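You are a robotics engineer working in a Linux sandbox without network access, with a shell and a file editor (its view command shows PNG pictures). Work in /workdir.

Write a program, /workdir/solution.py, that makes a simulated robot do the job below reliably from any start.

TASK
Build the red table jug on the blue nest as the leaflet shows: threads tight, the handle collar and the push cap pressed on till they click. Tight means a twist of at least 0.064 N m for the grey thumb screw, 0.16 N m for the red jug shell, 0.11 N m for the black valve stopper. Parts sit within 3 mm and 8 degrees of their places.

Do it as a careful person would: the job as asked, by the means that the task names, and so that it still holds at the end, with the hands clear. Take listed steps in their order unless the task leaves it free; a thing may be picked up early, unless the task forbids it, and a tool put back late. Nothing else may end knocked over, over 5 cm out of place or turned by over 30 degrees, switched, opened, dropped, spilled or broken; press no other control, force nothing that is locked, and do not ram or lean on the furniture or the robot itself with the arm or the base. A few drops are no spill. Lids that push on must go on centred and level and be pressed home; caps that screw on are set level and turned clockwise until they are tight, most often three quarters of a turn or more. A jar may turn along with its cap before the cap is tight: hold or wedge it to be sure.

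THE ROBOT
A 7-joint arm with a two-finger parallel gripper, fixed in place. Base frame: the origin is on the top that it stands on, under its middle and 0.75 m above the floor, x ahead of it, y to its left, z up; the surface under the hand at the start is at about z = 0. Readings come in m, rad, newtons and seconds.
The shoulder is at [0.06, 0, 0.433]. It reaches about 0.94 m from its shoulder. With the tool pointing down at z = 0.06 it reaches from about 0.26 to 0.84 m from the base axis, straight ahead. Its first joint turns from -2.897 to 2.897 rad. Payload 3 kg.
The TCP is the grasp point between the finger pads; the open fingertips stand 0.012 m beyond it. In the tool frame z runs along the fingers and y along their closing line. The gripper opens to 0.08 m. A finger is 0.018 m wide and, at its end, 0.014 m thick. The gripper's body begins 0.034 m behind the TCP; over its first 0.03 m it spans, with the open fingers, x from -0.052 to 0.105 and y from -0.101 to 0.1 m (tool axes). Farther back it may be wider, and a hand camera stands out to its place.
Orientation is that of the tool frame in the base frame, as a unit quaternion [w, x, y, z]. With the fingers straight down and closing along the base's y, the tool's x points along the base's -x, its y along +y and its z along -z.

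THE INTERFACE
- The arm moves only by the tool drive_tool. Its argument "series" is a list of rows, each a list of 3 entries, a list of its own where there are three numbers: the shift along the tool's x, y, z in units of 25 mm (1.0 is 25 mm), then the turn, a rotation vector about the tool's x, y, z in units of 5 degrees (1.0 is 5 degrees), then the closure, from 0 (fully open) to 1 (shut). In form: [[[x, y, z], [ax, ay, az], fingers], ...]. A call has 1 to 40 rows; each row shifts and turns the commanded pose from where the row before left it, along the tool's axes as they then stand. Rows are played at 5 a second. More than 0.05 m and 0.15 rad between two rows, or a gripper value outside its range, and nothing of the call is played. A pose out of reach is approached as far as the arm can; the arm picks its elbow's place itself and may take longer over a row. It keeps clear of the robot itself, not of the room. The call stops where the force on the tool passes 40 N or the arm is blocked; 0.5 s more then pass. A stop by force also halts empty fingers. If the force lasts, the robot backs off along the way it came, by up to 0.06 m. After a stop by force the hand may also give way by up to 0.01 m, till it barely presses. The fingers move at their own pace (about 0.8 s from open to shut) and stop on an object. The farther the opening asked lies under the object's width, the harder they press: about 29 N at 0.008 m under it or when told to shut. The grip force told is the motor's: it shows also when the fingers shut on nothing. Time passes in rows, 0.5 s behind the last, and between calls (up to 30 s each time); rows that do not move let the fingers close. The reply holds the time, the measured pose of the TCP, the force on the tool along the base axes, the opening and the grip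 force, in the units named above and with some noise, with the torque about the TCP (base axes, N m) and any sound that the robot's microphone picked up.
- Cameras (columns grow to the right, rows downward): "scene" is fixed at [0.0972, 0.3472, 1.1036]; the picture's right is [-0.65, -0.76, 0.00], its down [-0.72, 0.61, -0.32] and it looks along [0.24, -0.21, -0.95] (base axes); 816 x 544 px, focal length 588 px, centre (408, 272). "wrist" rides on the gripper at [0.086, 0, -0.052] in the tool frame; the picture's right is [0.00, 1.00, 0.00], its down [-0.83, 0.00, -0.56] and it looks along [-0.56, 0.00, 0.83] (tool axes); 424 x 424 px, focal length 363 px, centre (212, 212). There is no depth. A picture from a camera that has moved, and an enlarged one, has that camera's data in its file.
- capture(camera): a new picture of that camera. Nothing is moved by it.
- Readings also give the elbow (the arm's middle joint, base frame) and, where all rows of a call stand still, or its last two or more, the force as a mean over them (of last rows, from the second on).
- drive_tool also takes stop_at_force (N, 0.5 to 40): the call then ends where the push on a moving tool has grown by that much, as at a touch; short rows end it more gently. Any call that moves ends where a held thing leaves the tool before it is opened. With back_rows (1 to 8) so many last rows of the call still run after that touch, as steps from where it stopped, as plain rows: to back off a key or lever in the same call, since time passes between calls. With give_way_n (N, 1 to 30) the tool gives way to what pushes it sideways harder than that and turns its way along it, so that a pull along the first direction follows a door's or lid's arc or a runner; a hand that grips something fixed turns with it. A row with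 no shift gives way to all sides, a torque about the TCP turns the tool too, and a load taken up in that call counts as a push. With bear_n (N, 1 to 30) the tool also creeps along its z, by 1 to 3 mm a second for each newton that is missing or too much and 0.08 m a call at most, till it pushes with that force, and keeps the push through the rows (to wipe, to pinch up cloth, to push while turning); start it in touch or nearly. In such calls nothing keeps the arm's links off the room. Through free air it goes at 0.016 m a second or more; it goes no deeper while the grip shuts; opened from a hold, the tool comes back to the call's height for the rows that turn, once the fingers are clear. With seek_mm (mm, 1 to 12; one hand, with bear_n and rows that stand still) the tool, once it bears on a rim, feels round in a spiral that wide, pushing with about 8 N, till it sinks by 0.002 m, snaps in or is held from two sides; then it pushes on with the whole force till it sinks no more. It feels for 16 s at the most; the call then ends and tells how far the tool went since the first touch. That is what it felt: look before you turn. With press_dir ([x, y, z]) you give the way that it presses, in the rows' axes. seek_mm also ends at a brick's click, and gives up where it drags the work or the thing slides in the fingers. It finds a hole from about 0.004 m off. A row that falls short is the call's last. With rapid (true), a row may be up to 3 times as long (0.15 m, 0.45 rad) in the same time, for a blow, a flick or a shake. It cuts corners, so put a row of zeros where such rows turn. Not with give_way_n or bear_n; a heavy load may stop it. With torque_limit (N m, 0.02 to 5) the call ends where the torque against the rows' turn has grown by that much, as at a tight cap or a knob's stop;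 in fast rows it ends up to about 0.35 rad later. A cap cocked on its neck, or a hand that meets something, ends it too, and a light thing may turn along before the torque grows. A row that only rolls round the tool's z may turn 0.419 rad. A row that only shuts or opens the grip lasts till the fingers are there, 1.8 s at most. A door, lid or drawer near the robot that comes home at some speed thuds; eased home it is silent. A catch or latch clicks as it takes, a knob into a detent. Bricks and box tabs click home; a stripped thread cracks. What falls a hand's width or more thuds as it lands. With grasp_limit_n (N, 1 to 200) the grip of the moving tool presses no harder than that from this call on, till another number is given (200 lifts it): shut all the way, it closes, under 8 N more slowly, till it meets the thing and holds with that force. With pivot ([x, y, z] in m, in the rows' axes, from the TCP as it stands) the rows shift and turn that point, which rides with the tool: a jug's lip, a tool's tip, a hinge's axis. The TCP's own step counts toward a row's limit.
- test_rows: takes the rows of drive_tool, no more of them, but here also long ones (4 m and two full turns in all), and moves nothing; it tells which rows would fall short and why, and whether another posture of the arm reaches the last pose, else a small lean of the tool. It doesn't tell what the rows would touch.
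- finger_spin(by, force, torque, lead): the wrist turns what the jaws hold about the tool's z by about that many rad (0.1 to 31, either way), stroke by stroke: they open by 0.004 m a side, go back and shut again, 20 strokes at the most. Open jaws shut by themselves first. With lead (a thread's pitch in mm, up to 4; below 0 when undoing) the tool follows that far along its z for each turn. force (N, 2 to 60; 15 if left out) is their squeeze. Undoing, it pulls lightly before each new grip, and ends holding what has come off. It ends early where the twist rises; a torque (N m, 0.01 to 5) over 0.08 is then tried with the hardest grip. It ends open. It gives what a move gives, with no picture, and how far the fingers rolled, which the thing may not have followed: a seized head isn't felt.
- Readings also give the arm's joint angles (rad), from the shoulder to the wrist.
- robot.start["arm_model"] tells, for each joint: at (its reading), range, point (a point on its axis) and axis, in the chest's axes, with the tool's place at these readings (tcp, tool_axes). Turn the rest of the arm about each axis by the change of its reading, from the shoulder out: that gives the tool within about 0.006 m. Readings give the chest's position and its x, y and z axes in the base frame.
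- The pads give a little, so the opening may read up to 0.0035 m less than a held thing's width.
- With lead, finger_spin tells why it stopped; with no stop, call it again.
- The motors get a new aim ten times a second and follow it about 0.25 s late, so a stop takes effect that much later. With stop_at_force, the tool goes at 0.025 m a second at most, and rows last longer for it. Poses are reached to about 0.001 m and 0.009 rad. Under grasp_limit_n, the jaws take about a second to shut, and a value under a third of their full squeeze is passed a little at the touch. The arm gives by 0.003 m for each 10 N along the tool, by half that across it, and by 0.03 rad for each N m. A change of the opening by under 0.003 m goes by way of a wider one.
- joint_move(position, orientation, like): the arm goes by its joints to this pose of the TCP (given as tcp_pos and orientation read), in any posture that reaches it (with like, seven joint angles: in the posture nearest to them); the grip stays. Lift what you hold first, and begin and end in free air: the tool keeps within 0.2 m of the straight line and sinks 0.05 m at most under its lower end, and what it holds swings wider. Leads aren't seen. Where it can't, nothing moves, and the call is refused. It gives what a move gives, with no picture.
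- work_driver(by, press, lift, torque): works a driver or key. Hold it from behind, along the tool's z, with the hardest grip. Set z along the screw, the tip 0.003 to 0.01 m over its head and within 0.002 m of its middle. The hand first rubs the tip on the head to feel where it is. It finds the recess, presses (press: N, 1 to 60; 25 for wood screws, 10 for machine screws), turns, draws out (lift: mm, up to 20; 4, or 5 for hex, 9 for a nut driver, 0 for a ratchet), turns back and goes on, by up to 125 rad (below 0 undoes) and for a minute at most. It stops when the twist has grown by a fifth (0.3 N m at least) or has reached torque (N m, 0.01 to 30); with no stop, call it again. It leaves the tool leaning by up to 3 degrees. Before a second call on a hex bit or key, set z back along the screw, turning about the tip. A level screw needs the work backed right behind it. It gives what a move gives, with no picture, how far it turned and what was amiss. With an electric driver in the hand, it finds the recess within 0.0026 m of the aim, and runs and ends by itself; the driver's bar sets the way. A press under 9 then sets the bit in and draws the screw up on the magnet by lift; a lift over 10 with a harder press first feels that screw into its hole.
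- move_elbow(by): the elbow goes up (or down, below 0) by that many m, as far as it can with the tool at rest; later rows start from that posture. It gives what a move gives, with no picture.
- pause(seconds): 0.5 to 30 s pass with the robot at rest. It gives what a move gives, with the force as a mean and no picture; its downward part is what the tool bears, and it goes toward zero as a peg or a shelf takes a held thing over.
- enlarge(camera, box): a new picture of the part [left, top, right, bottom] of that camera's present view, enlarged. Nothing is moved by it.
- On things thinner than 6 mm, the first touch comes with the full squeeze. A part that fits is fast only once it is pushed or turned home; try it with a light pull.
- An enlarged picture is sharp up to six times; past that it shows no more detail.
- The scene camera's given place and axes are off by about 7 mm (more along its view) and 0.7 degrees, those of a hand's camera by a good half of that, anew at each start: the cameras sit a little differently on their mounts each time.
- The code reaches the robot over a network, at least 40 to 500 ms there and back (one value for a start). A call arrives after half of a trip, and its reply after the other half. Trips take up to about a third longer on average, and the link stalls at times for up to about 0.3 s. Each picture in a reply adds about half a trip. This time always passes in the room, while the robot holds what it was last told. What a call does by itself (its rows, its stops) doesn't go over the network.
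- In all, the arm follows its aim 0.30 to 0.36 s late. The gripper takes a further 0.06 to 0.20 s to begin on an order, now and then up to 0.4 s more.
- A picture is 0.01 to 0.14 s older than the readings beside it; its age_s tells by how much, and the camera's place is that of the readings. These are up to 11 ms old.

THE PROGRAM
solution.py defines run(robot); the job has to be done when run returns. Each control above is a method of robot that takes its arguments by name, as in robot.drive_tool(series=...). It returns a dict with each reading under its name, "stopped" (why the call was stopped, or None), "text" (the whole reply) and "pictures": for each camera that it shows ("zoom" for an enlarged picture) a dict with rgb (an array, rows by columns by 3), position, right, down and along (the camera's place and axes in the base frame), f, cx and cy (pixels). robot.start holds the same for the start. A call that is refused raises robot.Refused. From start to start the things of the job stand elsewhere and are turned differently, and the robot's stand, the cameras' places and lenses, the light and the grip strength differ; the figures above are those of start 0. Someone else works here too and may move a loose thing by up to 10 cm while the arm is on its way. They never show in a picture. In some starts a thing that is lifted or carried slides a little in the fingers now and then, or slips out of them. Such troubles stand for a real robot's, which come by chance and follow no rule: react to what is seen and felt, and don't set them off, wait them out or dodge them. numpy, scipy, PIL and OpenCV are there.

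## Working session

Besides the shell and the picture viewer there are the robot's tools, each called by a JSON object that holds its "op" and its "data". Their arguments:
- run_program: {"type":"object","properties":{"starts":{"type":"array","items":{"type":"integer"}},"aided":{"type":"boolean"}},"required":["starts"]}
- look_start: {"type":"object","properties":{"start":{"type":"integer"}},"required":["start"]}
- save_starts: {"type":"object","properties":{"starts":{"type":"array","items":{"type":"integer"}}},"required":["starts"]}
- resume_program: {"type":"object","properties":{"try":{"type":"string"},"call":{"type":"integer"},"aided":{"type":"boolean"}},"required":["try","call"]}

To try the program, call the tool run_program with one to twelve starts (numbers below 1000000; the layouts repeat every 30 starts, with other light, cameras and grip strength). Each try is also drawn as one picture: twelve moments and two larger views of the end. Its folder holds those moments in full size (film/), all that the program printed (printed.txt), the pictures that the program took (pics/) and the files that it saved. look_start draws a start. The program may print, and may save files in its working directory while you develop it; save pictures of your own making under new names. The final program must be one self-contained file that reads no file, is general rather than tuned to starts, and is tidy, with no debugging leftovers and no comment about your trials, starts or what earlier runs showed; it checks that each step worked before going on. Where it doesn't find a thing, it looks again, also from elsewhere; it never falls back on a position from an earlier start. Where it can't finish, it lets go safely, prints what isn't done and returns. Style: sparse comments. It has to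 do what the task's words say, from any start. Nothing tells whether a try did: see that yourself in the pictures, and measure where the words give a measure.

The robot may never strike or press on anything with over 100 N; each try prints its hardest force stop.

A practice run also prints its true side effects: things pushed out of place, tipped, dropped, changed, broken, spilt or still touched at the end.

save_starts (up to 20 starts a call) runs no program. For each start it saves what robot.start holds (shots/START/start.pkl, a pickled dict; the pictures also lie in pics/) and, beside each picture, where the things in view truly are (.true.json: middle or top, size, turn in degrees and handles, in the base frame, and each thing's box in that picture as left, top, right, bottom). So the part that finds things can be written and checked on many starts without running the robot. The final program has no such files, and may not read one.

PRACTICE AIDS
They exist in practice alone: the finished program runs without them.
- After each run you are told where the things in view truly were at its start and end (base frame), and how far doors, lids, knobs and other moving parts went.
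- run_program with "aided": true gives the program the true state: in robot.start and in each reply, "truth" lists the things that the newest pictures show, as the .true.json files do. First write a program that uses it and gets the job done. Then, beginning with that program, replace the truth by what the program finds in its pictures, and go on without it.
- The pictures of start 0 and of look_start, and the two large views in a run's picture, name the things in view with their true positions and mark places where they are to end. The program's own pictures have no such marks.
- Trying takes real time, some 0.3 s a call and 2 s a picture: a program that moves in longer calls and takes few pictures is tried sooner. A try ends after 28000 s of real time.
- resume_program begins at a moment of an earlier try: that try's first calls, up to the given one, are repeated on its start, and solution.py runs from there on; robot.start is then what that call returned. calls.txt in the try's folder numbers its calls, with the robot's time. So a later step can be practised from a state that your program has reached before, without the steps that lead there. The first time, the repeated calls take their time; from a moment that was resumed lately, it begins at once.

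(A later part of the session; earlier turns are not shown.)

```bash
cd /workdir && ls && wc -l src/*.py && cat solution.py dev/build.sh dev/spy.py
```

```text
dev
pics
runs
shots
solution.py
src
start0
view
   234 src/a_core.py
   208 src/b_shapes.py
   189 src/c_vision.py
    74 src/d_parts.py
   178 src/e_plan.py
   131 src/f_eyes.py
   136 src/g_find.py
   266 src/h_survey.py
   115 src/i_grasp.py
   174 src/j_hands.py
   332 src/k_build.py
  2037 total
import sys; sys.path.insert(0,'/workdir/dev')
import spy, jug
def run(robot): spy.go(robot,jug)
#!/bin/bash
cd /workdir; python3 - <<'P'
import glob
open('dev/jug.py','w').write('\n\n'.join(open(f).read().rstrip('\n')+'\n' for f in sorted(glob.glob('src/*.py'))))
P
import sys,pickle,time,traceback,os,resource
sys.path.insert(0,'/workdir/dev')
import numpy as np
np.set_printoptions(precision=2,suppress=True,linewidth=200)
def fmt(x):
    if isinstance(x,(float,np.floating)): return f'{x:.2f}'
    if isinstance(x,(list,tuple)): return '['+' '.join(fmt(y) for y in x)+']'
    return str(x)
class Spy:
    """Logs calls, stops and (when aided) the truth about the part in hand; the program itself never sees any of it."""
    def __init__(s,robot,jug):
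        s.r=robot; s.log=[]; s.t0=time.time(); s.last=robot.start; s.n=0; s.f=open('log.txt','w',buffering=1); s.b=None; s.jug=jug; s.events=[]
        jug.LOG[0]=s.say
    def say(s,*a):
        line=' '.join(fmt(x) for x in a); s.f.write(f"{s.last['time']:.0f} #{s.n} {line}\n")
        if a[0] in('TROUBLE','TROUBLE again','SLID','REFUSED','HEARD'): s.events.append(f"{s.last['time']:.0f}:{line[:70]}")
    def __getattr__(s,n):
        v=getattr(s.r,n)
        if n in('capture','enlarge'):
            def f(**k):
                r=v(**k); s.n+=1; T=r.pop('truth',None); p=s.b and s.b.moving
                s.log.append(dict(n=s.n,cam=k['camera'],kind=n,truth=T,time=s.last['time'],width=s.last['grip_width'],tcp=s.last['tcp_pos'],quat=s.last['orientation'],part=p and p.name,cor=s.b and (s.b.eyes.correction.p,s.b.eyes.correction.R)))
                for t in T or ():
                    if p and t['name'].endswith(p.name): s.say('   true',np.array(t['centre'])*1000,t['yaw'],t['tilt'],np.array(t['foot_top_z'])*1000,'tcp',np.array(s.last['tcp_pos'])*1000)
                return r
            return f
        if n in('drive_tool','joint_move','pause'):
            def f(**k):
                try: s.last=v(**k)
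                except s.r.Refused as e: s.n+=1; s.say('REFUSED',n,e,s.last['joint angles'],k if n=='joint_move' else ''); raise
                s.n+=1; r=s.last; r.pop('truth',None)
                if r['stopped']: s.say('   stop',r['stopped'][:110],r['wrist_force'])
                if r.get('heard'): s.say('HEARD',r['heard'])
                for key in r:
                    if 'short' in key or 'fell' in key: s.say('   ',key,r[key])
                if 'short' in r['text']: s.say('   short',[l for l in r['text'].split('\n') if 'short' in l][0][:200])
                return r
            return f
        return v
def go(robot,jug,body=None):
    s=Spy(robot,jug); init=jug.Builder.__init__
    def hook(self,r): init(self,r); s.b=self
    jug.Builder.__init__=hook
    try: (body or jug.run)(s)
    except Exception: s.say(traceback.format_exc()); print(traceback.format_exc()[-500:])
    finally:
        pickle.dump(s.log,open('log.pkl','wb'))
        print(f"sim {s.last['time']:.0f} real {time.time()-s.t0:.0f} cpu {time.process_time():.0f} mem {resource.getrusage(0).ru_maxrss//1000}",s.events[:9])
```

```bash
cd /workdir && cat src/a_core.py src/b_shapes.py
```

```text
"""Builds the table jug on its nest, following the leaflet."""
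import heapq
from dataclasses import dataclass, replace
from functools import cache, cached_property

import cv2
import numpy as np
from scipy import ndimage, optimize, spatial
from scipy.spatial.transform import Rotation

MM = 0.001
UP = np.array([0.0, 0.0, 1.0])
TAU = 2 * np.pi


LOG = [print]  #D
def log(*a): LOG[0](*a)  #D
class Trouble(Exception):
    """A step didn't work."""


class NoWay(Trouble):
    """There is no room for a move."""


class Gone(Trouble):
    """A part isn't where it was."""


class Lost(Trouble):
    """A part is nowhere to be seen."""


# ---------------------------------------------------------------- geometry

def turn(vector):
    return cv2.Rodrigues(np.asarray(vector, float))[0]


def turn_of(matrix):
    return Rotation.from_matrix(matrix).as_rotvec()


def yawed(angle):
    return turn(UP * angle)


def unit(v):
    return v / np.maximum(np.linalg.norm(v, axis=-1, keepdims=True), 1e-12)


def wrap(angle, period=TAU):
    return (angle + period / 2) % period - period / 2


def heading(v):
    return np.arctan2(v[1], v[0])


def spoke(angle):
    return np.stack([np.cos(angle), np.sin(angle), np.zeros_like(angle)], -1)


def pointing(yaw, lean=0.0):
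    """Tool axes: fingers down, the camera looking toward yaw, leant about the closing line."""
    return yawed(yaw) @ np.diag([-1.0, 1.0, -1.0]) @ turn([0, lean, 0])


class Pose:
    def __init__(self, p=(0, 0, 0), R=None):
        self.p = np.array(p, float)
        self.R = np.eye(3) if R is None else np.array(R, float)

    def __matmul__(self, other):
        if isinstance(other, Pose):
            return Pose(self.p + self.R @ other.p, self.R @ other.R)
        return np.asarray(other, float) @ self.R.T + self.p

    def inverse(self):
        return Pose(-self.R.T @ self.p, self.R.T)

    def shifted(self, by):
        return Pose(self.p + by, self.R)

    def raised(self, by):
        return self.shifted(UP * by)

    def backed(self, by):
        return self.shifted(-self.R[:, 2] * by)

    def toward(self, other, share):
        return Pose(self.p + share * (other.p - self.p), self.R @ turn(share * turn_of(self.R.T @ other.R)))

    def gap(self, other):
        return np.linalg.norm(self.p - other.p), np.linalg.norm(turn_of(self.R.T @ other.R))

    @property
    def tilt(self):
        return np.arccos(np.clip(self.R[2, 2], -1, 1))


def turned(pose, count):
    """The pose at so many headings."""
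    return [Pose(pose.p, yawed(k * TAU / count) @ pose.R) for k in range(count)]


# ---------------------------------------------------------------- the arm

CAMERA_LEAN = np.arctan2(0.5617, 0.8273)
MOUNT = Pose([0.0863, 0, -0.0525], turn([0, -CAMERA_LEAN, 0]) @ turn([0, 0, np.pi / 2]))


def rolls(angles, axis):
    return Rotation.from_rotvec(np.outer(angles, np.eye(3)[axis])).as_matrix()


class Kinematics:
    def __init__(self, start):
        model, chest = start["arm_model"], np.array(start["chest position"])
        self.low, self.high = np.array(model["range"]).T
        self.points, self.axes = np.array(model["point"]) + chest, unit(np.array(model["axis"]))
        self.tool = Pose(np.array(model["tcp"]) + chest, np.array(model["tool_axes"]).T)
        self.tool, self.points, self.axes = self.forward(-np.array(model["at"]))
        self.shoulder = self.points[0]
        self.twists = np.arange(self.low[6], self.high[6], 0.012)
        self.untwists = rolls(-self.twists, 2)

    def forward(self, q):
        """The tool's pose, and a point and the axis of each joint."""
        R, p = np.eye(3), np.zeros(3)
        points, axes = np.empty((7, 3)), np.empty((7, 3))
        for i, (point, axis) in enumerate(zip(self.points, self.axes)):
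            points[i], axes[i] = R @ point + p, R @ axis
            R = R @ turn(axis * q[i])
            p = points[i] - R @ point
        return Pose(p, R) @ self.tool, points, axes

    def postures(self, goal):
        """All joint angles that reach the goal, found for each angle of the last joint."""
        upper, fore = self.points[3] - self.shoulder, self.points[5] - self.points[3]
        hand = goal.R @ self.untwists
        reach = goal.p + hand @ (self.points[5] - self.tool.p) - self.shoulder
        cosine = ((reach ** 2).sum(1) - upper @ upper - fore @ fore) / (2 * np.linalg.norm(upper) * np.linalg.norm(fore))
        bend = np.arccos(np.clip(cosine, -1, 1)) + np.arctan2(*upper[::2]) - np.arctan2(*fore[::2])
        elbow = rolls(bend, 1)
        span, line, hinge = unit(upper + elbow @ fore), unit(reach), hand[:, :, 1]
        across, lean = np.cross([0, 1, 0], span), (line * hinge).sum(1)
        first = hinge - lean[:, None] * line
        swivel = -(elbow[:, :, 2] * span).sum(1) * lean / ((elbow[:, :, 2] * across).sum(1) * np.linalg.norm(first, axis=1) + 1e-9)
        found = []
        for side in (-1, 1):
            out = unit(swivel[:, None] * first + side * np.sqrt(np.maximum(1 - swivel ** 2, 0))[:, None] * np.cross(line, first))
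            arm = np.stack([out, np.cross(line, out), line], -1) @ np.stack([across, np.cross(span, across), span], 1)
            wrist = (arm @ elbow).transpose(0, 2, 1) @ hand
            for sign in (-1, 1):
                found.append(np.stack([np.arctan2(sign * arm[:, 1, 2], sign * arm[:, 0, 2]), sign * np.arccos(np.clip(arm[:, 2, 2], -1, 1)),
                                       np.arctan2(sign * arm[:, 2, 1], -sign * arm[:, 2, 0]), bend,
                                       np.arctan2(-wrist[:, 0, 1], wrist[:, 1, 1]),
                                       np.arctan2(-wrist[:, 2, 0], wrist[:, 2, 2]), self.twists], 1))
        return np.array(found)[:, (cosine < 0.985) & (np.abs(swivel) < 1)].reshape(-1, 7)

    def strain(self, q):
        """How awkward a posture is."""
        slack = np.minimum(q - self.low, self.high - q)
        return (q[..., 2] ** 2 + 0.1 * q[..., 4] ** 2 + (np.maximum(0.3 - slack, 0) ** 2).sum(-1) * 6
                + np.where((slack.min(-1) < 0.07) | (np.abs(q[..., 4]) > 2), np.inf, 0))

    def solve(self, goal, near=0.0, pull=0.0):
        """The easiest joint angles for the goal, drawn toward those given, or None."""
        options = self.postures(goal)
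        options = options[self.strain(options) < 3]
        if len(options):
            return options[np.argmin(self.strain(options) + pull * ((options - near) ** 2).sum(1))]


class Arm:
    def __init__(self, robot):
        self.robot = robot
        self.kinematics = Kinematics(robot.start)
        self.bias = np.zeros(3)
        self.closure = 0.0
        self.note(robot.start)

    def note(self, reply):
        w, x, y, z = reply["orientation"]
        self.reply = reply
        self.pose = Pose(np.array(reply["tcp_pos"]) - self.bias, Rotation.from_quat([x, y, z, w]).as_matrix())
        self.joints = np.array(reply["joint angles"])
        self.width = reply["grip_width"]
        self.force = np.array(reply.get("mean force", reply["wrist_force"]))
        return reply

    def drive(self, rows, **options):
        for first in range(0, len(rows), 40):
            reply = self.note(self.robot.drive_tool(series=rows[first:first + 40], **options))
            if reply["stopped"]:
                break
        return reply

    def row(self, shift=(0, 0, 0), spin=(0, 0, 0)):
        return [(np.array(shift) / 0.025).tolist(), (np.degrees(spin) / 5).tolist(), self.closure]

    def rows(self, start, goal, step):
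        length, angle = start.gap(goal)
        count = max(1, int(np.ceil(max(length / step, angle / min(0.14, 6 * step)))))
        spin = turn_of(start.R.T @ goal.R) / count
        return [self.row(start.toward(goal, i / count).R.T @ (goal.p - start.p) / count, spin) for i in range(count)]

    def glide(self, *goals, step=0.03, **options):
        legs = zip((self.pose,) + goals, goals)
        return self.drive([row for start, goal in legs for row in self.rows(start, goal, step)], **options)

    def settle(self, goal, within=0.4 * MM):
        for _ in range(4):
            length, angle = self.pose.gap(goal)
            if length < within and angle < 0.006:
                break
            self.glide(goal)

    def jump(self, goal, joints):
        x, y, z, w = Rotation.from_matrix(goal.R).as_quat().tolist()
        return self.note(self.robot.joint_move(position=(goal.p + self.bias).tolist(), orientation=[w, x, y, z],
                                               like=joints.tolist()))

    def open_to(self, width):
        self.closure = float(np.clip(1 - width / 0.08, 0, 1))
        return self.drive([self.row()])

    def grip(self, force=200):
        self.closure = 1.0
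        return self.drive([self.row()] * 2, grasp_limit_n=force)

    def rest(self, seconds=0.5):
        return self.note(self.robot.pause(seconds=seconds))
# ---------------------------------------------------------------- shapes (made in mm, kept in m)

def circle(radius, height, count=48, centre=(0, 0)):
    angles = (np.arange(count) + 0.5) * TAU / count
    return radius * spoke(angles) + [*centre, height], spoke(angles + np.pi / 2)


def segment(a, b, spacing=2 * MM):
    count = int(np.clip(np.linalg.norm(b - a) / spacing, 1, 24))
    shares = (np.arange(count)[:, None] + 0.5) / count
    return a + shares * (b - a), np.tile(unit(b - a), (count, 1))


def joined(pieces):
    pieces = list(pieces) or [(np.zeros((0, 3)), np.zeros((0, 3)))]
    return tuple(np.concatenate(column) for column in zip(*pieces))


class Lathe:
    """A turned body, from its (radius, height) section listed anticlockwise."""
    CELL, BORDER = 0.25 * MM, 10 * MM

    def __init__(self, *section, plain=()):
        self.section = np.array(section, float) * MM
        self.radius, self.top = self.section.max(0)
        self.bottom = self.section[:, 1].min()
        self.plain = plain
        self.low, self.high = np.array([[-self.radius, -self.radius, self.bottom], [self.radius, self.radius, self.top]])
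        cells = (self.section - [0, self.bottom - self.BORDER]) / self.CELL
        solid = np.zeros((cells.max(0)[::-1] + self.BORDER / self.CELL).astype(int), np.uint8)
        cv2.fillPoly(solid, [np.round(cells * 16).astype(np.int32)], 1, shift=4)
        inside = ndimage.distance_transform_edt(solid)
        self.field = (ndimage.distance_transform_edt(1 - solid) - np.maximum(inside - 1, 0)) * self.CELL

    def distance(self, points):
        place = np.stack([points[..., 2] - self.bottom + self.BORDER, np.hypot(points[..., 0], points[..., 1])]) / self.CELL
        cell = [np.clip(np.rint(x), 0, n - 1).astype(int) for x, n in zip(place, self.field.shape)]
        return self.field[cell[0], cell[1]] + np.hypot(place[0] - cell[0], place[1] - cell[1]) * self.CELL

    def edges(self, eye):
        ahead = np.roll(self.section, -1, 0)
        normals = unit(ahead - self.section)[:, ::-1] * [1, -1]
        reach, bearing = max(np.hypot(*eye[:2]), 1e-6), heading(eye)
        pieces = []
        for i, ((r, z), (r2, z2), normal) in enumerate(zip(self.section, ahead, normals)):
            before = normals[i - 1]
            if r > 0:
                points, tangents = circle(r, z, int(np.clip(TAU * r / (1.5 * MM), 24, 96)))
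                sight = np.stack([((eye - points)[:, :2] * points[:, :2]).sum(1) / r, eye[2] - points[:, 2]], 1)
                keep = (sight @ before > 0) != (sight @ normal > 0)
                if before @ normal < 0.85 and i not in self.plain:
                    keep |= sight @ normal > 0
                pieces.append((points[keep], tangents[keep]))
            if abs(normal[0]) > 0.05 and max(r, r2) > 0:
                grazing = (r - (eye[2] - z) * normal[1] / normal[0]) / reach
                if abs(grazing) < 1 and normal[0] > 0:
                    for side in spoke(bearing + np.arccos(grazing) * np.array([-1, 1])):
                        pieces.append(segment(r * side + z * UP, r2 * side + z2 * UP, 1.5 * MM))
        return joined(pieces)


class Block:
    """A box with rounded edges; only the rim of its top counts as an edge to look for."""

    def __init__(self, low, high, bevel=0.0):
        self.low, self.high, self.bevel = np.array(low) * MM, np.array(high) * MM, bevel * MM

    def distance(self, points):
        beyond = np.maximum(self.low - points, points - self.high) + self.bevel
        return np.linalg.norm(np.maximum(beyond, 0), axis=-1) + np.minimum(beyond.max(-1), 0) - self.bevel

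    def edges(self, eye):
        (x0, y0, _), (x1, y1, z) = self.low + self.bevel, self.high - self.bevel
        corners = np.array([[x0, y0, z], [x1, y0, z], [x1, y1, z], [x0, y1, z]])
        points, tangents = joined(segment(a, b, 1.2 * MM) for a, b in zip(corners, np.roll(corners, -1, 0)))
        if not self.bevel:
            return points, tangents
        outward = np.cross(tangents, UP)
        limb = unit(np.cross(tangents, eye - points))
        keep = ((eye - points) * outward).sum(1) < 0
        return (points + self.bevel * limb)[keep], tangents[keep]


class Rod:
    """A bent rod through knots (x, y, z, radius)."""

    def __init__(self, *knots):
        knots = np.array(knots, float) * MM
        self.knots, self.radii = knots[:, :3], knots[:, 3]
        self.low, self.high = (self.knots - knots[:, 3:]).min(0), (self.knots + knots[:, 3:]).max(0)

    def distance(self, points):
        nearest = np.full(points.shape[:-1], np.inf)
        for a, b, ra, rb in zip(self.knots, self.knots[1:], self.radii, self.radii[1:]):
            share = np.clip((points - a) @ (b - a) / ((b - a) @ (b - a)), 0, 1)
            nearest = np.minimum(nearest, np.linalg.norm(points - a - share[..., None] * (b - a), axis=-1) - ra - share * (rb - ra))
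        return nearest

    def edges(self, eye):
        pieces = []
        for a, b, ra, rb in zip(self.knots, self.knots[1:], self.radii, self.radii[1:]):
            across = unit(np.cross(b - a, eye - a))
            pieces += [segment(a + side * ra * across, b + side * rb * across) for side in (-1, 1)]
        return joined(pieces)


class Wedge:
    """The convex body spanned by its corners."""

    def __init__(self, *corners):
        corners = np.array(corners) * MM
        self.planes = spatial.ConvexHull(corners).equations
        self.low, self.high = corners.min(0), corners.max(0)

    def distance(self, points):
        return (points @ self.planes[:, :3].T + self.planes[:, 3]).max(-1)


class Heap:
    """The cells of a plan that are taken, up to a height."""

    def __init__(self, taken, cell, height):
        self.cell, self.field = cell, (ndimage.distance_transform_edt(~taken) - 0.5) * cell
        self.high = np.array([len(taken) // 2 * cell] * 2 + [height])
        self.low = self.high * [-1, -1, 0]

    def distance(self, points):
        cells = np.clip(np.rint((points - self.low) / self.cell), 0, len(self.field) - 1).astype(int)
        return np.maximum(self.field[cells[..., 0], cells[..., 1]], points[..., 2] - self.high[2])


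class Marks:
    """Edges that belong to no solid."""

    def __init__(self, *pieces):
        self.pieces = joined(pieces)
        self.low, self.high = self.pieces[0].min(0), self.pieces[0].max(0)

    def distance(self, points):
        return np.full(points.shape[:-1], np.inf)

    def edges(self, eye):
        return self.pieces


class Shape:
    def __init__(self, *solids):
        self.solids = solids
        self.low, self.high = np.min([s.low for s in solids], 0), np.max([s.high for s in solids], 0)
        self.middle, self.span = (self.low + self.high) / 2, np.linalg.norm(self.high - self.low) / 2
        self.round = abs(self.middle[0]) < MM

    @cached_property
    def surface(self):
        """Points all over the surface, and their normals."""
        points = np.random.default_rng(0).uniform(self.low - 3 * MM, self.high + 3 * MM, (20000, 3))
        step = 0.5 * MM * np.eye(3)
        points = points[np.argsort(np.abs(self.distance(points)))[:4000]]
        for _ in range(3):
            slope = unit(self.distance(points[:, None] + step) - self.distance(points[:, None] - step))
            points -= slope * self.distance(points)[:, None]
        keep = np.abs(self.distance(points)) < 0.3 * MM
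        return points[keep], slope[keep]

    @cached_property
    def skin(self):
        """A few points spread evenly over the surface."""
        points = self.surface[0]
        chosen, gaps = [0], np.full(len(points), np.inf)
        while len(chosen) < 160:
            gaps = np.minimum(gaps, np.linalg.norm(points - points[chosen[-1]], axis=1))
            chosen.append(gaps.argmax())
        return points[chosen]

    @cached_property
    def core(self):
        return self.surface[0].mean(0)

    @cached_property
    def rests(self):
        """The axes of each way that the shape can lie on a table."""
        corners = self.surface[0][spatial.ConvexHull(self.surface[0]).vertices] - self.core
        tilts = np.radians(np.arange(0, 181, 3))
        sides = [0.0] if self.round else np.radians(np.arange(0, 360, 3))
        turns = np.array([[turn([0, tilt, 0]) @ yawed(side) for side in sides] for tilt in tilts])
        heights = -(turns[..., 2, :] @ corners.T).min(-1)
        heights[0], heights[-1] = heights[0].mean(), heights[-1].mean()
        lowest = heights <= ndimage.minimum_filter(heights, 13, mode=("nearest", "wrap"))
        lowest[:4, 1:] = lowest[-4:, 1:] = False
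        return turns[lowest]

    def resting(self, axes, point=(0, 0, 0)):
        """The pose with these axes that has its core over the point and touches the table."""
        pose = Pose(point - axes @ self.core, axes)
        return pose.raised(-(pose @ self.surface[0])[:, 2].min())

    def distance(self, points):
        return np.min([solid.distance(points) for solid in self.solids], 0)

    def hides(self, points, eye):
        steps = np.r_[1:12:1.0, 12:60:1.5, 60:150:3.0] * MM
        rays = points[:, None] + steps[:, None] * unit(eye - points)[:, None]
        return (self.distance(rays) < -0.2 * MM).any(1)

    def edges(self, eye):
        points, tangents = joined(solid.edges(eye) for solid in self.solids)
        seen = ~self.hides(points, eye)
        return points[seen], tangents[seen]
```

```bash
cd /workdir && cat src/c_vision.py src/d_parts.py
```

```text
# ---------------------------------------------------------------- pictures

TONES = np.log(np.arange(256, dtype=np.float32) + 20)
FINGERTIP = np.array([(x, y, z) for x in (-11, 11) for y, z in ((-0.5, 13), (16, 13), (34, -25), (-0.5, -25))]) * MM


def ramp(value, low, high):
    return np.clip((value - low) / (high - low), 0, 1)


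def band(value, a, b, c, d):
    return ramp(value, a, b) * ramp(value, d, c)


def neutral(red, blue):
    return band(red, 0.3, 0.43, 0.7, 0.82) * band(blue - 0.2 * red, 0.0, 0.06, 0.22, 0.29)


COLOURS = {
    "mat": lambda red, blue, light: band(blue - 0.2 * red, -0.1, -0.06, 0.035, 0.06) * ramp(red, 0.5, 0.4) * ramp(light, -1, -0.7),
    "blue": lambda red, blue, light: band(blue - red, -0.24, -0.15, 0.25, 0.45) * ramp(blue, 0.2, 0.3),
    "black": lambda red, blue, light: np.maximum(ramp(light, -0.45, -0.8) * ramp(red, 0.85, 0.7) * ramp(blue, -0.1, 0),
                                                 neutral(red, blue) * ramp(light, 0.5, -0.5)),
    "grey": lambda red, blue, light: neutral(red, blue) * band(light, -0.6, -0.2, 0.6, 1.2),
    "white": lambda red, blue, light: neutral(red, blue) * ramp(light, -0.3, 0.4),
    "steel": lambda red, blue, light: neutral(red, blue) * ramp(light, -1, -0.5),
    "brown": lambda red, blue, light: band(red, 0.6, 0.75, 1.05, 1.25) * band(blue, -0.15, -0.05, 0.14, 0.24),
    "red": lambda red, blue, light: ramp(red + 0.5 * np.maximum(light, 0), 0.85, 1.15) * ramp(blue, -0.2, -0.05),
    "yellow": lambda red, blue, light: ramp(blue - 0.2 * red, -0.08, -0.22),
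}


def chroma(tones):
    return np.stack([tones[..., 0] - tones[..., 1], tones[..., 2] - tones[..., 1], tones[..., 1]])


def sample(image, pixels):
    pixels = pixels.astype(np.float32)
    return cv2.remap(image, pixels[..., 0], pixels[..., 1], cv2.INTER_LINEAR, borderMode=cv2.BORDER_REPLICATE)


class View:
    def __init__(self, picture, correction=Pose(), opening=None):
        axes = np.stack([picture["right"], picture["down"], picture["along"]], 1)
        self.given = Pose(picture["position"], Rotation.from_matrix(axes).as_matrix())
        self.camera = self.given @ correction
        self.focal, self.centre = picture["f"], np.array([picture["cx"], picture["cy"]]) - 0.5
        self.rgb = cv2.GaussianBlur(np.asarray(picture["rgb"], np.uint8), (0, 0), 0.7)
        self.size = np.array(self.rgb.shape[1::-1])
        self.clear = np.pad(np.ones(self.size[::-1] - 6, np.uint8), 3)
        if opening is not None:
            for side in (-1, 1):
                tip = self.project((FINGERTIP + [0, opening / 2, 0]) * [1, side, 1], MOUNT @ correction)
                cv2.fillConvexPoly(self.clear, cv2.convexHull(np.rint(tip).astype(np.int32)), 0)
        tints = chroma(TONES[self.rgb[::4, ::4]])
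        mat = (tints[0] < -0.2) & (tints[1] < -0.15)
        self.balance = np.median(tints[:, mat], 1) if mat.mean() > 0.05 else np.float32([-0.42, -0.3, 4.75])

    def tones(self, pixels):
        return TONES[sample(self.rgb, pixels)]

    def colour(self, name, pixels):
        """How well these pixels fit a colour, from 0 to 1. Colours are taken against that of the green mat."""
        return COLOURS[name](*(chroma(self.tones(pixels)) - self.balance[:, None, None])) * self.shows(pixels)

    def plan(self, name, points):
        """The colour's fit at these points, and whether they are in view."""
        pixels = self.project(points)
        return self.colour(name, pixels), self.shows(pixels)

    def project(self, points, camera=None):
        camera = camera or self.camera
        local = (points - camera.p) @ camera.R
        return self.centre + self.focal * local[..., :2] / np.maximum(local[..., 2:], 1e-3)

    def ground(self, pixels, height=0.0):
        local = (np.asarray(pixels, float) - self.centre) / self.focal
        rays = np.concatenate([local, np.ones_like(local[..., :1])], -1) @ self.camera.R.T
        return self.camera.p + rays * (height - self.camera.p[2]) / np.minimum(rays[..., 2:], -1e-3)

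    def shows(self, pixels):
        cells = np.clip(np.rint(pixels), 0, self.size - 1).astype(int)
        return self.clear[cells[..., 1], cells[..., 0]] > 0

    def grain(self, point):
        """The size of a pixel at this point."""
        return np.linalg.norm(point - self.camera.p) / self.focal


class Trace:
    """A shape's edges in one view, and the steps in tone found across each of them."""

    def __init__(self, view, shape, pose, reach, camera=None, screens=()):
        camera = camera or view.camera
        points, tangents = shape.edges(pose.inverse() @ camera.p)
        pixels = view.project(pose @ points, camera)
        along = view.project(pose @ (points + 0.1 * MM * tangents), camera) - pixels
        keep = view.shows(pixels)
        for screen, place in screens:
            keep &= ~screen.hides(place.inverse() @ (pose @ points), place.inverse() @ camera.p)
        self.view, self.points, self.pixels = view, points[keep], pixels[keep]
        along = unit(along[keep])
        self.normals = along[:, ::-1] * [1, -1]
        self.grain = np.linalg.norm(pose.p - camera.p) / view.focal
        half = int(reach / self.grain) + 4
        self.offsets = np.arange(-half, half + 0.1, 0.5)
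        self.strength = np.zeros((len(self.points), len(self.offsets)))
        self.peaks = np.full(self.strength.shape, np.inf)
        if len(self.points):
            self.scan(along)

    def scan(self, along):
        line = self.pixels[:, None] + self.offsets[:, None] * self.normals[:, None]
        tones = sum(self.view.tones(line + s * along[:, None]) for s in (-1.5, 0, 1.5)) / 3
        slope = np.zeros_like(self.strength)
        slope[:, 2:-2] = np.linalg.norm(tones[:, 4:] - tones[:, :-4], axis=-1)
        left, right = np.roll(slope, 1, 1), np.roll(slope, -1, 1)
        peak = (slope > left) & (slope >= right) & (slope > 0.04) & (left > 0) & (right > 0)
        fine = 0.25 * (right - left) / np.maximum(2 * slope - left - right, 1e-9)
        self.peaks = np.where(peak, self.offsets + fine, np.inf)
        self.strength = np.where(peak, slope ** 2 / (slope ** 2 + 0.12 ** 2), 0)

    def moved(self, pose, camera=None):
        return ((self.view.project(pose @ self.points, camera) - self.pixels) * self.normals).sum(1)

    def pull(self, moved, width):
        """For each edge point: how far off its likeliest step lies, and how much that counts."""
        misses = self.peaks - moved[:, None]
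        weights = self.strength * np.exp(-0.5 * (misses / width) ** 2)
        rows, best = np.arange(len(moved)), weights.argmax(1)
        weight = weights[rows, best]
        return np.where(weight > 0, misses[rows, best], 0), weight

    def support(self, moved, width):
        """How much of a step the edge points land on, for each row of shifts."""
        spread = max(width / self.grain, 0.8)
        near = np.exp(-0.5 * ((self.offsets[:, None] - self.offsets) / spread) ** 2)
        field = np.pad(np.minimum(self.strength @ near, self.strength.max(1, keepdims=True)), ((0, 0), (1, 1)))
        cells = np.clip(np.rint(2 * (moved - self.offsets[0])) + 1, 0, field.shape[1] - 1).astype(int)
        return field[np.arange(len(field)), cells].sum(-1)


def align(traces, place, values, reach, prior, trials=None):
    """Moves the values till the edges lie on the steps. place(values, view) gives (pose, camera)."""
    values, prior = np.array(values, float), np.array(prior, float)
    nudges = np.diag(prior * 1e-3)
    slopes = [np.stack([t.moved(*place(values + n, t.view)) - t.moved(*place(values, t.view)) for n in nudges], 1) * 1e3
              for t in traces]
    if trials is not None:
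        supports = sum(trace.support(trials / prior @ slope.T, 0.5 * MM) for trace, slope in zip(traces, slopes))
        values, reach = values + trials[np.argmax(supports)], 1.6 * MM
    for width in np.geomspace(reach / 2, 0.15 * MM, 10):
        normal, push, weights = np.eye(len(values)), -values / prior, []
        for trace, slope in zip(traces, slopes):
            spread = max(width / trace.grain, 0.8)
            miss, weight = trace.pull(trace.moved(*place(values, trace.view)), spread)
            normal += slope.T * weight @ slope / (2 * spread) ** 2
            push += slope.T @ (weight * miss) / (2 * spread) ** 2
            weights.append(weight)
        values += prior * np.linalg.solve(normal, push)
    weights = np.concatenate(weights)
    return values, weights.mean() if len(weights) > 20 else 0.0


def fit(views, shape, place, prior, reach=2 * MM, screens=(), rounds=2, trials=None):
    """Fits a shape to the views; returns the values and the share of its edges that were found."""
    values = np.zeros(len(prior))
    for _ in range(rounds):
        traces = [Trace(view, shape, place(values, view)[0], reach, place(values, view)[1], screens) for view in views]
        values, score = align(traces, place, values, reach, prior, trials)
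        reach, trials = np.clip(reach / 2.5, 0.8 * MM, 1.6 * MM), None
    return values, score


def refit(views, shape, pose, play, frame=None, screens=()):
    """The pose that fits best within the play: three shifts and three turns, along the frame's axes and about its origin."""
    play = np.maximum(play, 1e-6)
    frame = frame or Pose(pose @ shape.middle)
    local = frame.inverse() @ pose

    def place(values, view):
        return frame @ Pose(values[:3], turn(values[3:])) @ local, view.camera

    reach = np.linalg.norm(play[:3]) + np.linalg.norm(play[3:]) * shape.span
    trials = None
    if reach > 1.5 * MM:
        trials = np.random.default_rng(0).uniform(-1, 1, (4000, 6)) * play * np.linspace(0, 1, 4000)[:, None] ** 0.3
    values, score = fit(views, shape, place, play, min(reach, 25 * MM), screens, 3, trials)
    return place(values, views[0])[0], score
# ---------------------------------------------------------------- the jug and the bench (mm)

class Thing:
    """mark: the height of a section that shows its colour from all sides."""

    def __init__(self, name, colour, mark, *solids):
        self.name, self.colour, self.mark, self.shape = name, colour, mark * MM, Shape(*solids)


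class Part(Thing):
    """seat: the height of its foot in the jug. entry: how far it slides in.
    band: the height and width at which it is pinched, and how far that spot lies beyond the TCP."""

    def __init__(self, name, colour, seat, entry, band, *solids):
        super().__init__(name, colour, band[0], *solids)
        self.seat, self.entry = seat * MM, entry * MM
        self.spot, self.width, self.depth = np.array(band) * MM
        self.pinches = [(Pose(UP * self.spot), self.width, self.depth, 0.0)]
        self.top = solids[0].top


FOOT = Part("jug foot", "black", 12, 6, (18, 31, 6),
            Lathe((0, 0), (43, 0), (46, 12), (46, 16), (44, 16), (44, 25), (43, 26.4), (41, 26.4), (41, 3), (15.5, 3),
                  (15.5, 24), (10.4, 24), (10.4, 12), (0, 12)),
            Block((-16.5, -16.5, 0), (16.5, 16.5, 10)))
SCREW = Part("thumb screw", "grey", 25.2, 11, (17, 31, 8),
             Lathe((0, 0), (8.6, 0), (8.6, 9.5), (15.9, 9.5), (15.9, 20.5), (5, 20.5), (5, 24), (4, 25), (0, 25)))
CUSHION = Part("cushion", "brown", 45.3, 5, (12, 57, 5),
               Lathe((5.6, 0), (28.5, 0), (28.5, 19.4), (26.1, 19.4), (26.1, 6), (5.6, 6)))
LINER = Part("glass liner", "steel", 51.7, 14, (104, 37, 3),
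             Lathe((0, 0), (25.8, 0), (25.8, 11), (34, 30), (35.5, 50), (34.5, 70), (28, 84), (18.5, 92), (18.5, 112.2),
                   (14.4, 112.2), (14.4, 80), (0, 80)))
GASKET = Part("neck gasket", "white", 155.8, 8.5, (6, 44, 8.5),
              Lathe((19, 0), (22.1, 0), (22.1, 9.6), (21.1, 10.6), (14.4, 10.6), (14.4, 8), (19, 8)))
SHELL = Part("jug shell", "red", 28.3, 138, (134, 51, 3),
             Lathe((44.5, 0), (46, 0), (48.5, 25), (48.3, 50), (45.5, 80), (40.7, 102), (31.1, 121.6), (25.6, 121.6),
                   (25.6, 142.7), (14.5, 142.7), (14.5, 138), (23, 138), (23, 119), (38, 100), (44.5, 50)))
RING = Part("trim ring", "yellow", 149.3, 21, (5.5, 59, 9), Lathe((26.4, 0), (29.5, 0), (29.5, 9), (26.4, 9)))
STRAINER = Part("tea strainer", "steel", 135.2, 36, (41, 36.4, 8),
                Lathe((0, 0), (13, 0), (13, 35.4), (18.2, 35.4), (18.2, 45.2), (16.8, 45.2), (16.8, 37.4), (12, 37.4),
                      (12, 2), (0, 2)))
HANDLE = Rod((-28, 0, 22.7, 5.7), (-45, 0, 29.5, 5.7), (-67, 0, 19, 5.7), (-76, 0, -6.4, 5.7), (-76, 0, -42, 5.7),
             (-71, 0, -68.5, 5.7))
COLLAR = Part("handle collar", "black", 158, 22, (23, 59, 3),
              Lathe((27, 0), (29.5, 0), (29.5, 34.8), (18.8, 34.8), (18.8, 14.6), (27, 14.6), plain=(5,)), HANDLE,
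              Rod((29, 5.5, 31, 5.5), (49.4, 2, 34.8, 1.7)), Rod((29, -5.5, 31, 5.5), (49.4, -2, 34.8, 1.7)))
STOPPER = Part("valve stopper", "black", 183.2, 10, (17.5, 48.4, 7),
               Lathe((4.5, 0), (16.6, 0), (16.6, 10.2), (24.2, 10.2), (24.2, 22.3), (9.6, 22.3), (9.6, 28), (7.7, 28),
                     (7.7, 22), (4.5, 22)))
PIN = Part("valve pin", "yellow", 188, 24, (26.5, 14, 8),
           Lathe((0, 0), (4, 0), (4, 18.2), (7, 18.2), (7, 29.3), (6, 30.3), (0, 30.3)))
CAP = Part("push cap", "red", 207, 12, (11, 28.8, 6), Lathe((0, 0), (14.4, 0), (14.4, 16.3), (12.9, 17.8), (0, 17.8)))

# Each part in the leaflet's order, with the part that it is centred on.
STEPS = {FOOT: None, SCREW: FOOT, CUSHION: SCREW, LINER: CUSHION, GASKET: LINER, SHELL: FOOT, RING: SHELL,
         STRAINER: SHELL, COLLAR: SHELL, STOPPER: COLLAR, PIN: STOPPER, CAP: PIN}
# How far above its seat a part rests before it is screwed down or clicked on.
PROUD = {SCREW: 3.8 * MM, SHELL: 4.7 * MM, STOPPER: 2.2 * MM, COLLAR: 10.6 * MM, CAP: 5 * MM}
# The twist asked for, the twist aimed at (N m) and the pitch.
THREADS = {SCREW: (0.064, 0.17, 1.5 * MM), SHELL: (0.16, 0.29, 3 * MM), STOPPER: (0.11, 0.2, 2.5 * MM)}
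CLICKS = (COLLAR, CAP)

COLLAR.pinches += [(Pose(UP * height * MM), COLLAR.width, 0, 0.1) for height in (5, 12)]
COLLAR.pinches += [(Pose((a + b) / 2, turn([0, np.arctan2(*(a - b)[::2]), 0])), 11.4 * MM, 3 * MM, 0.9)
                   for a, b in zip(HANDLE.knots[1:], HANDLE.knots[2:])]

BOLTS = np.array([(x, y, 16.3) for x in (-53, 53) for y in (-53, 53)]) * MM
NEST = Shape(Block((-65, -65, 0), (65, 65, 12), 2), Block((-11, -11, 0), (11, 11, 18)),
             Marks(*[circle(4.85 * MM, z, 18, (x, y)) for x, y, z in BOLTS]))
POST = Thing("post", "white", 8, Lathe((0, 0), (25, 0), (25, 96), (0, 96)), Block((-42, -42, 0), (42, 42, 8)))
LEAFLET = Shape(Wedge(*[(x, y, z) for x in (-214, 214) for y, z in ((-4, 0), (148, 270), (196, 270), (196, 0))]))
STAND = Shape(Block((-190, -130, 0), (145, 220, 100)))
POLE = Shape(Rod((-150, 170, 0, 35), (-150, 170, 1500, 35)))
COLUMN = Shape(Rod((50, 0, 100, 100), (60, 0, 430, 90)))
```

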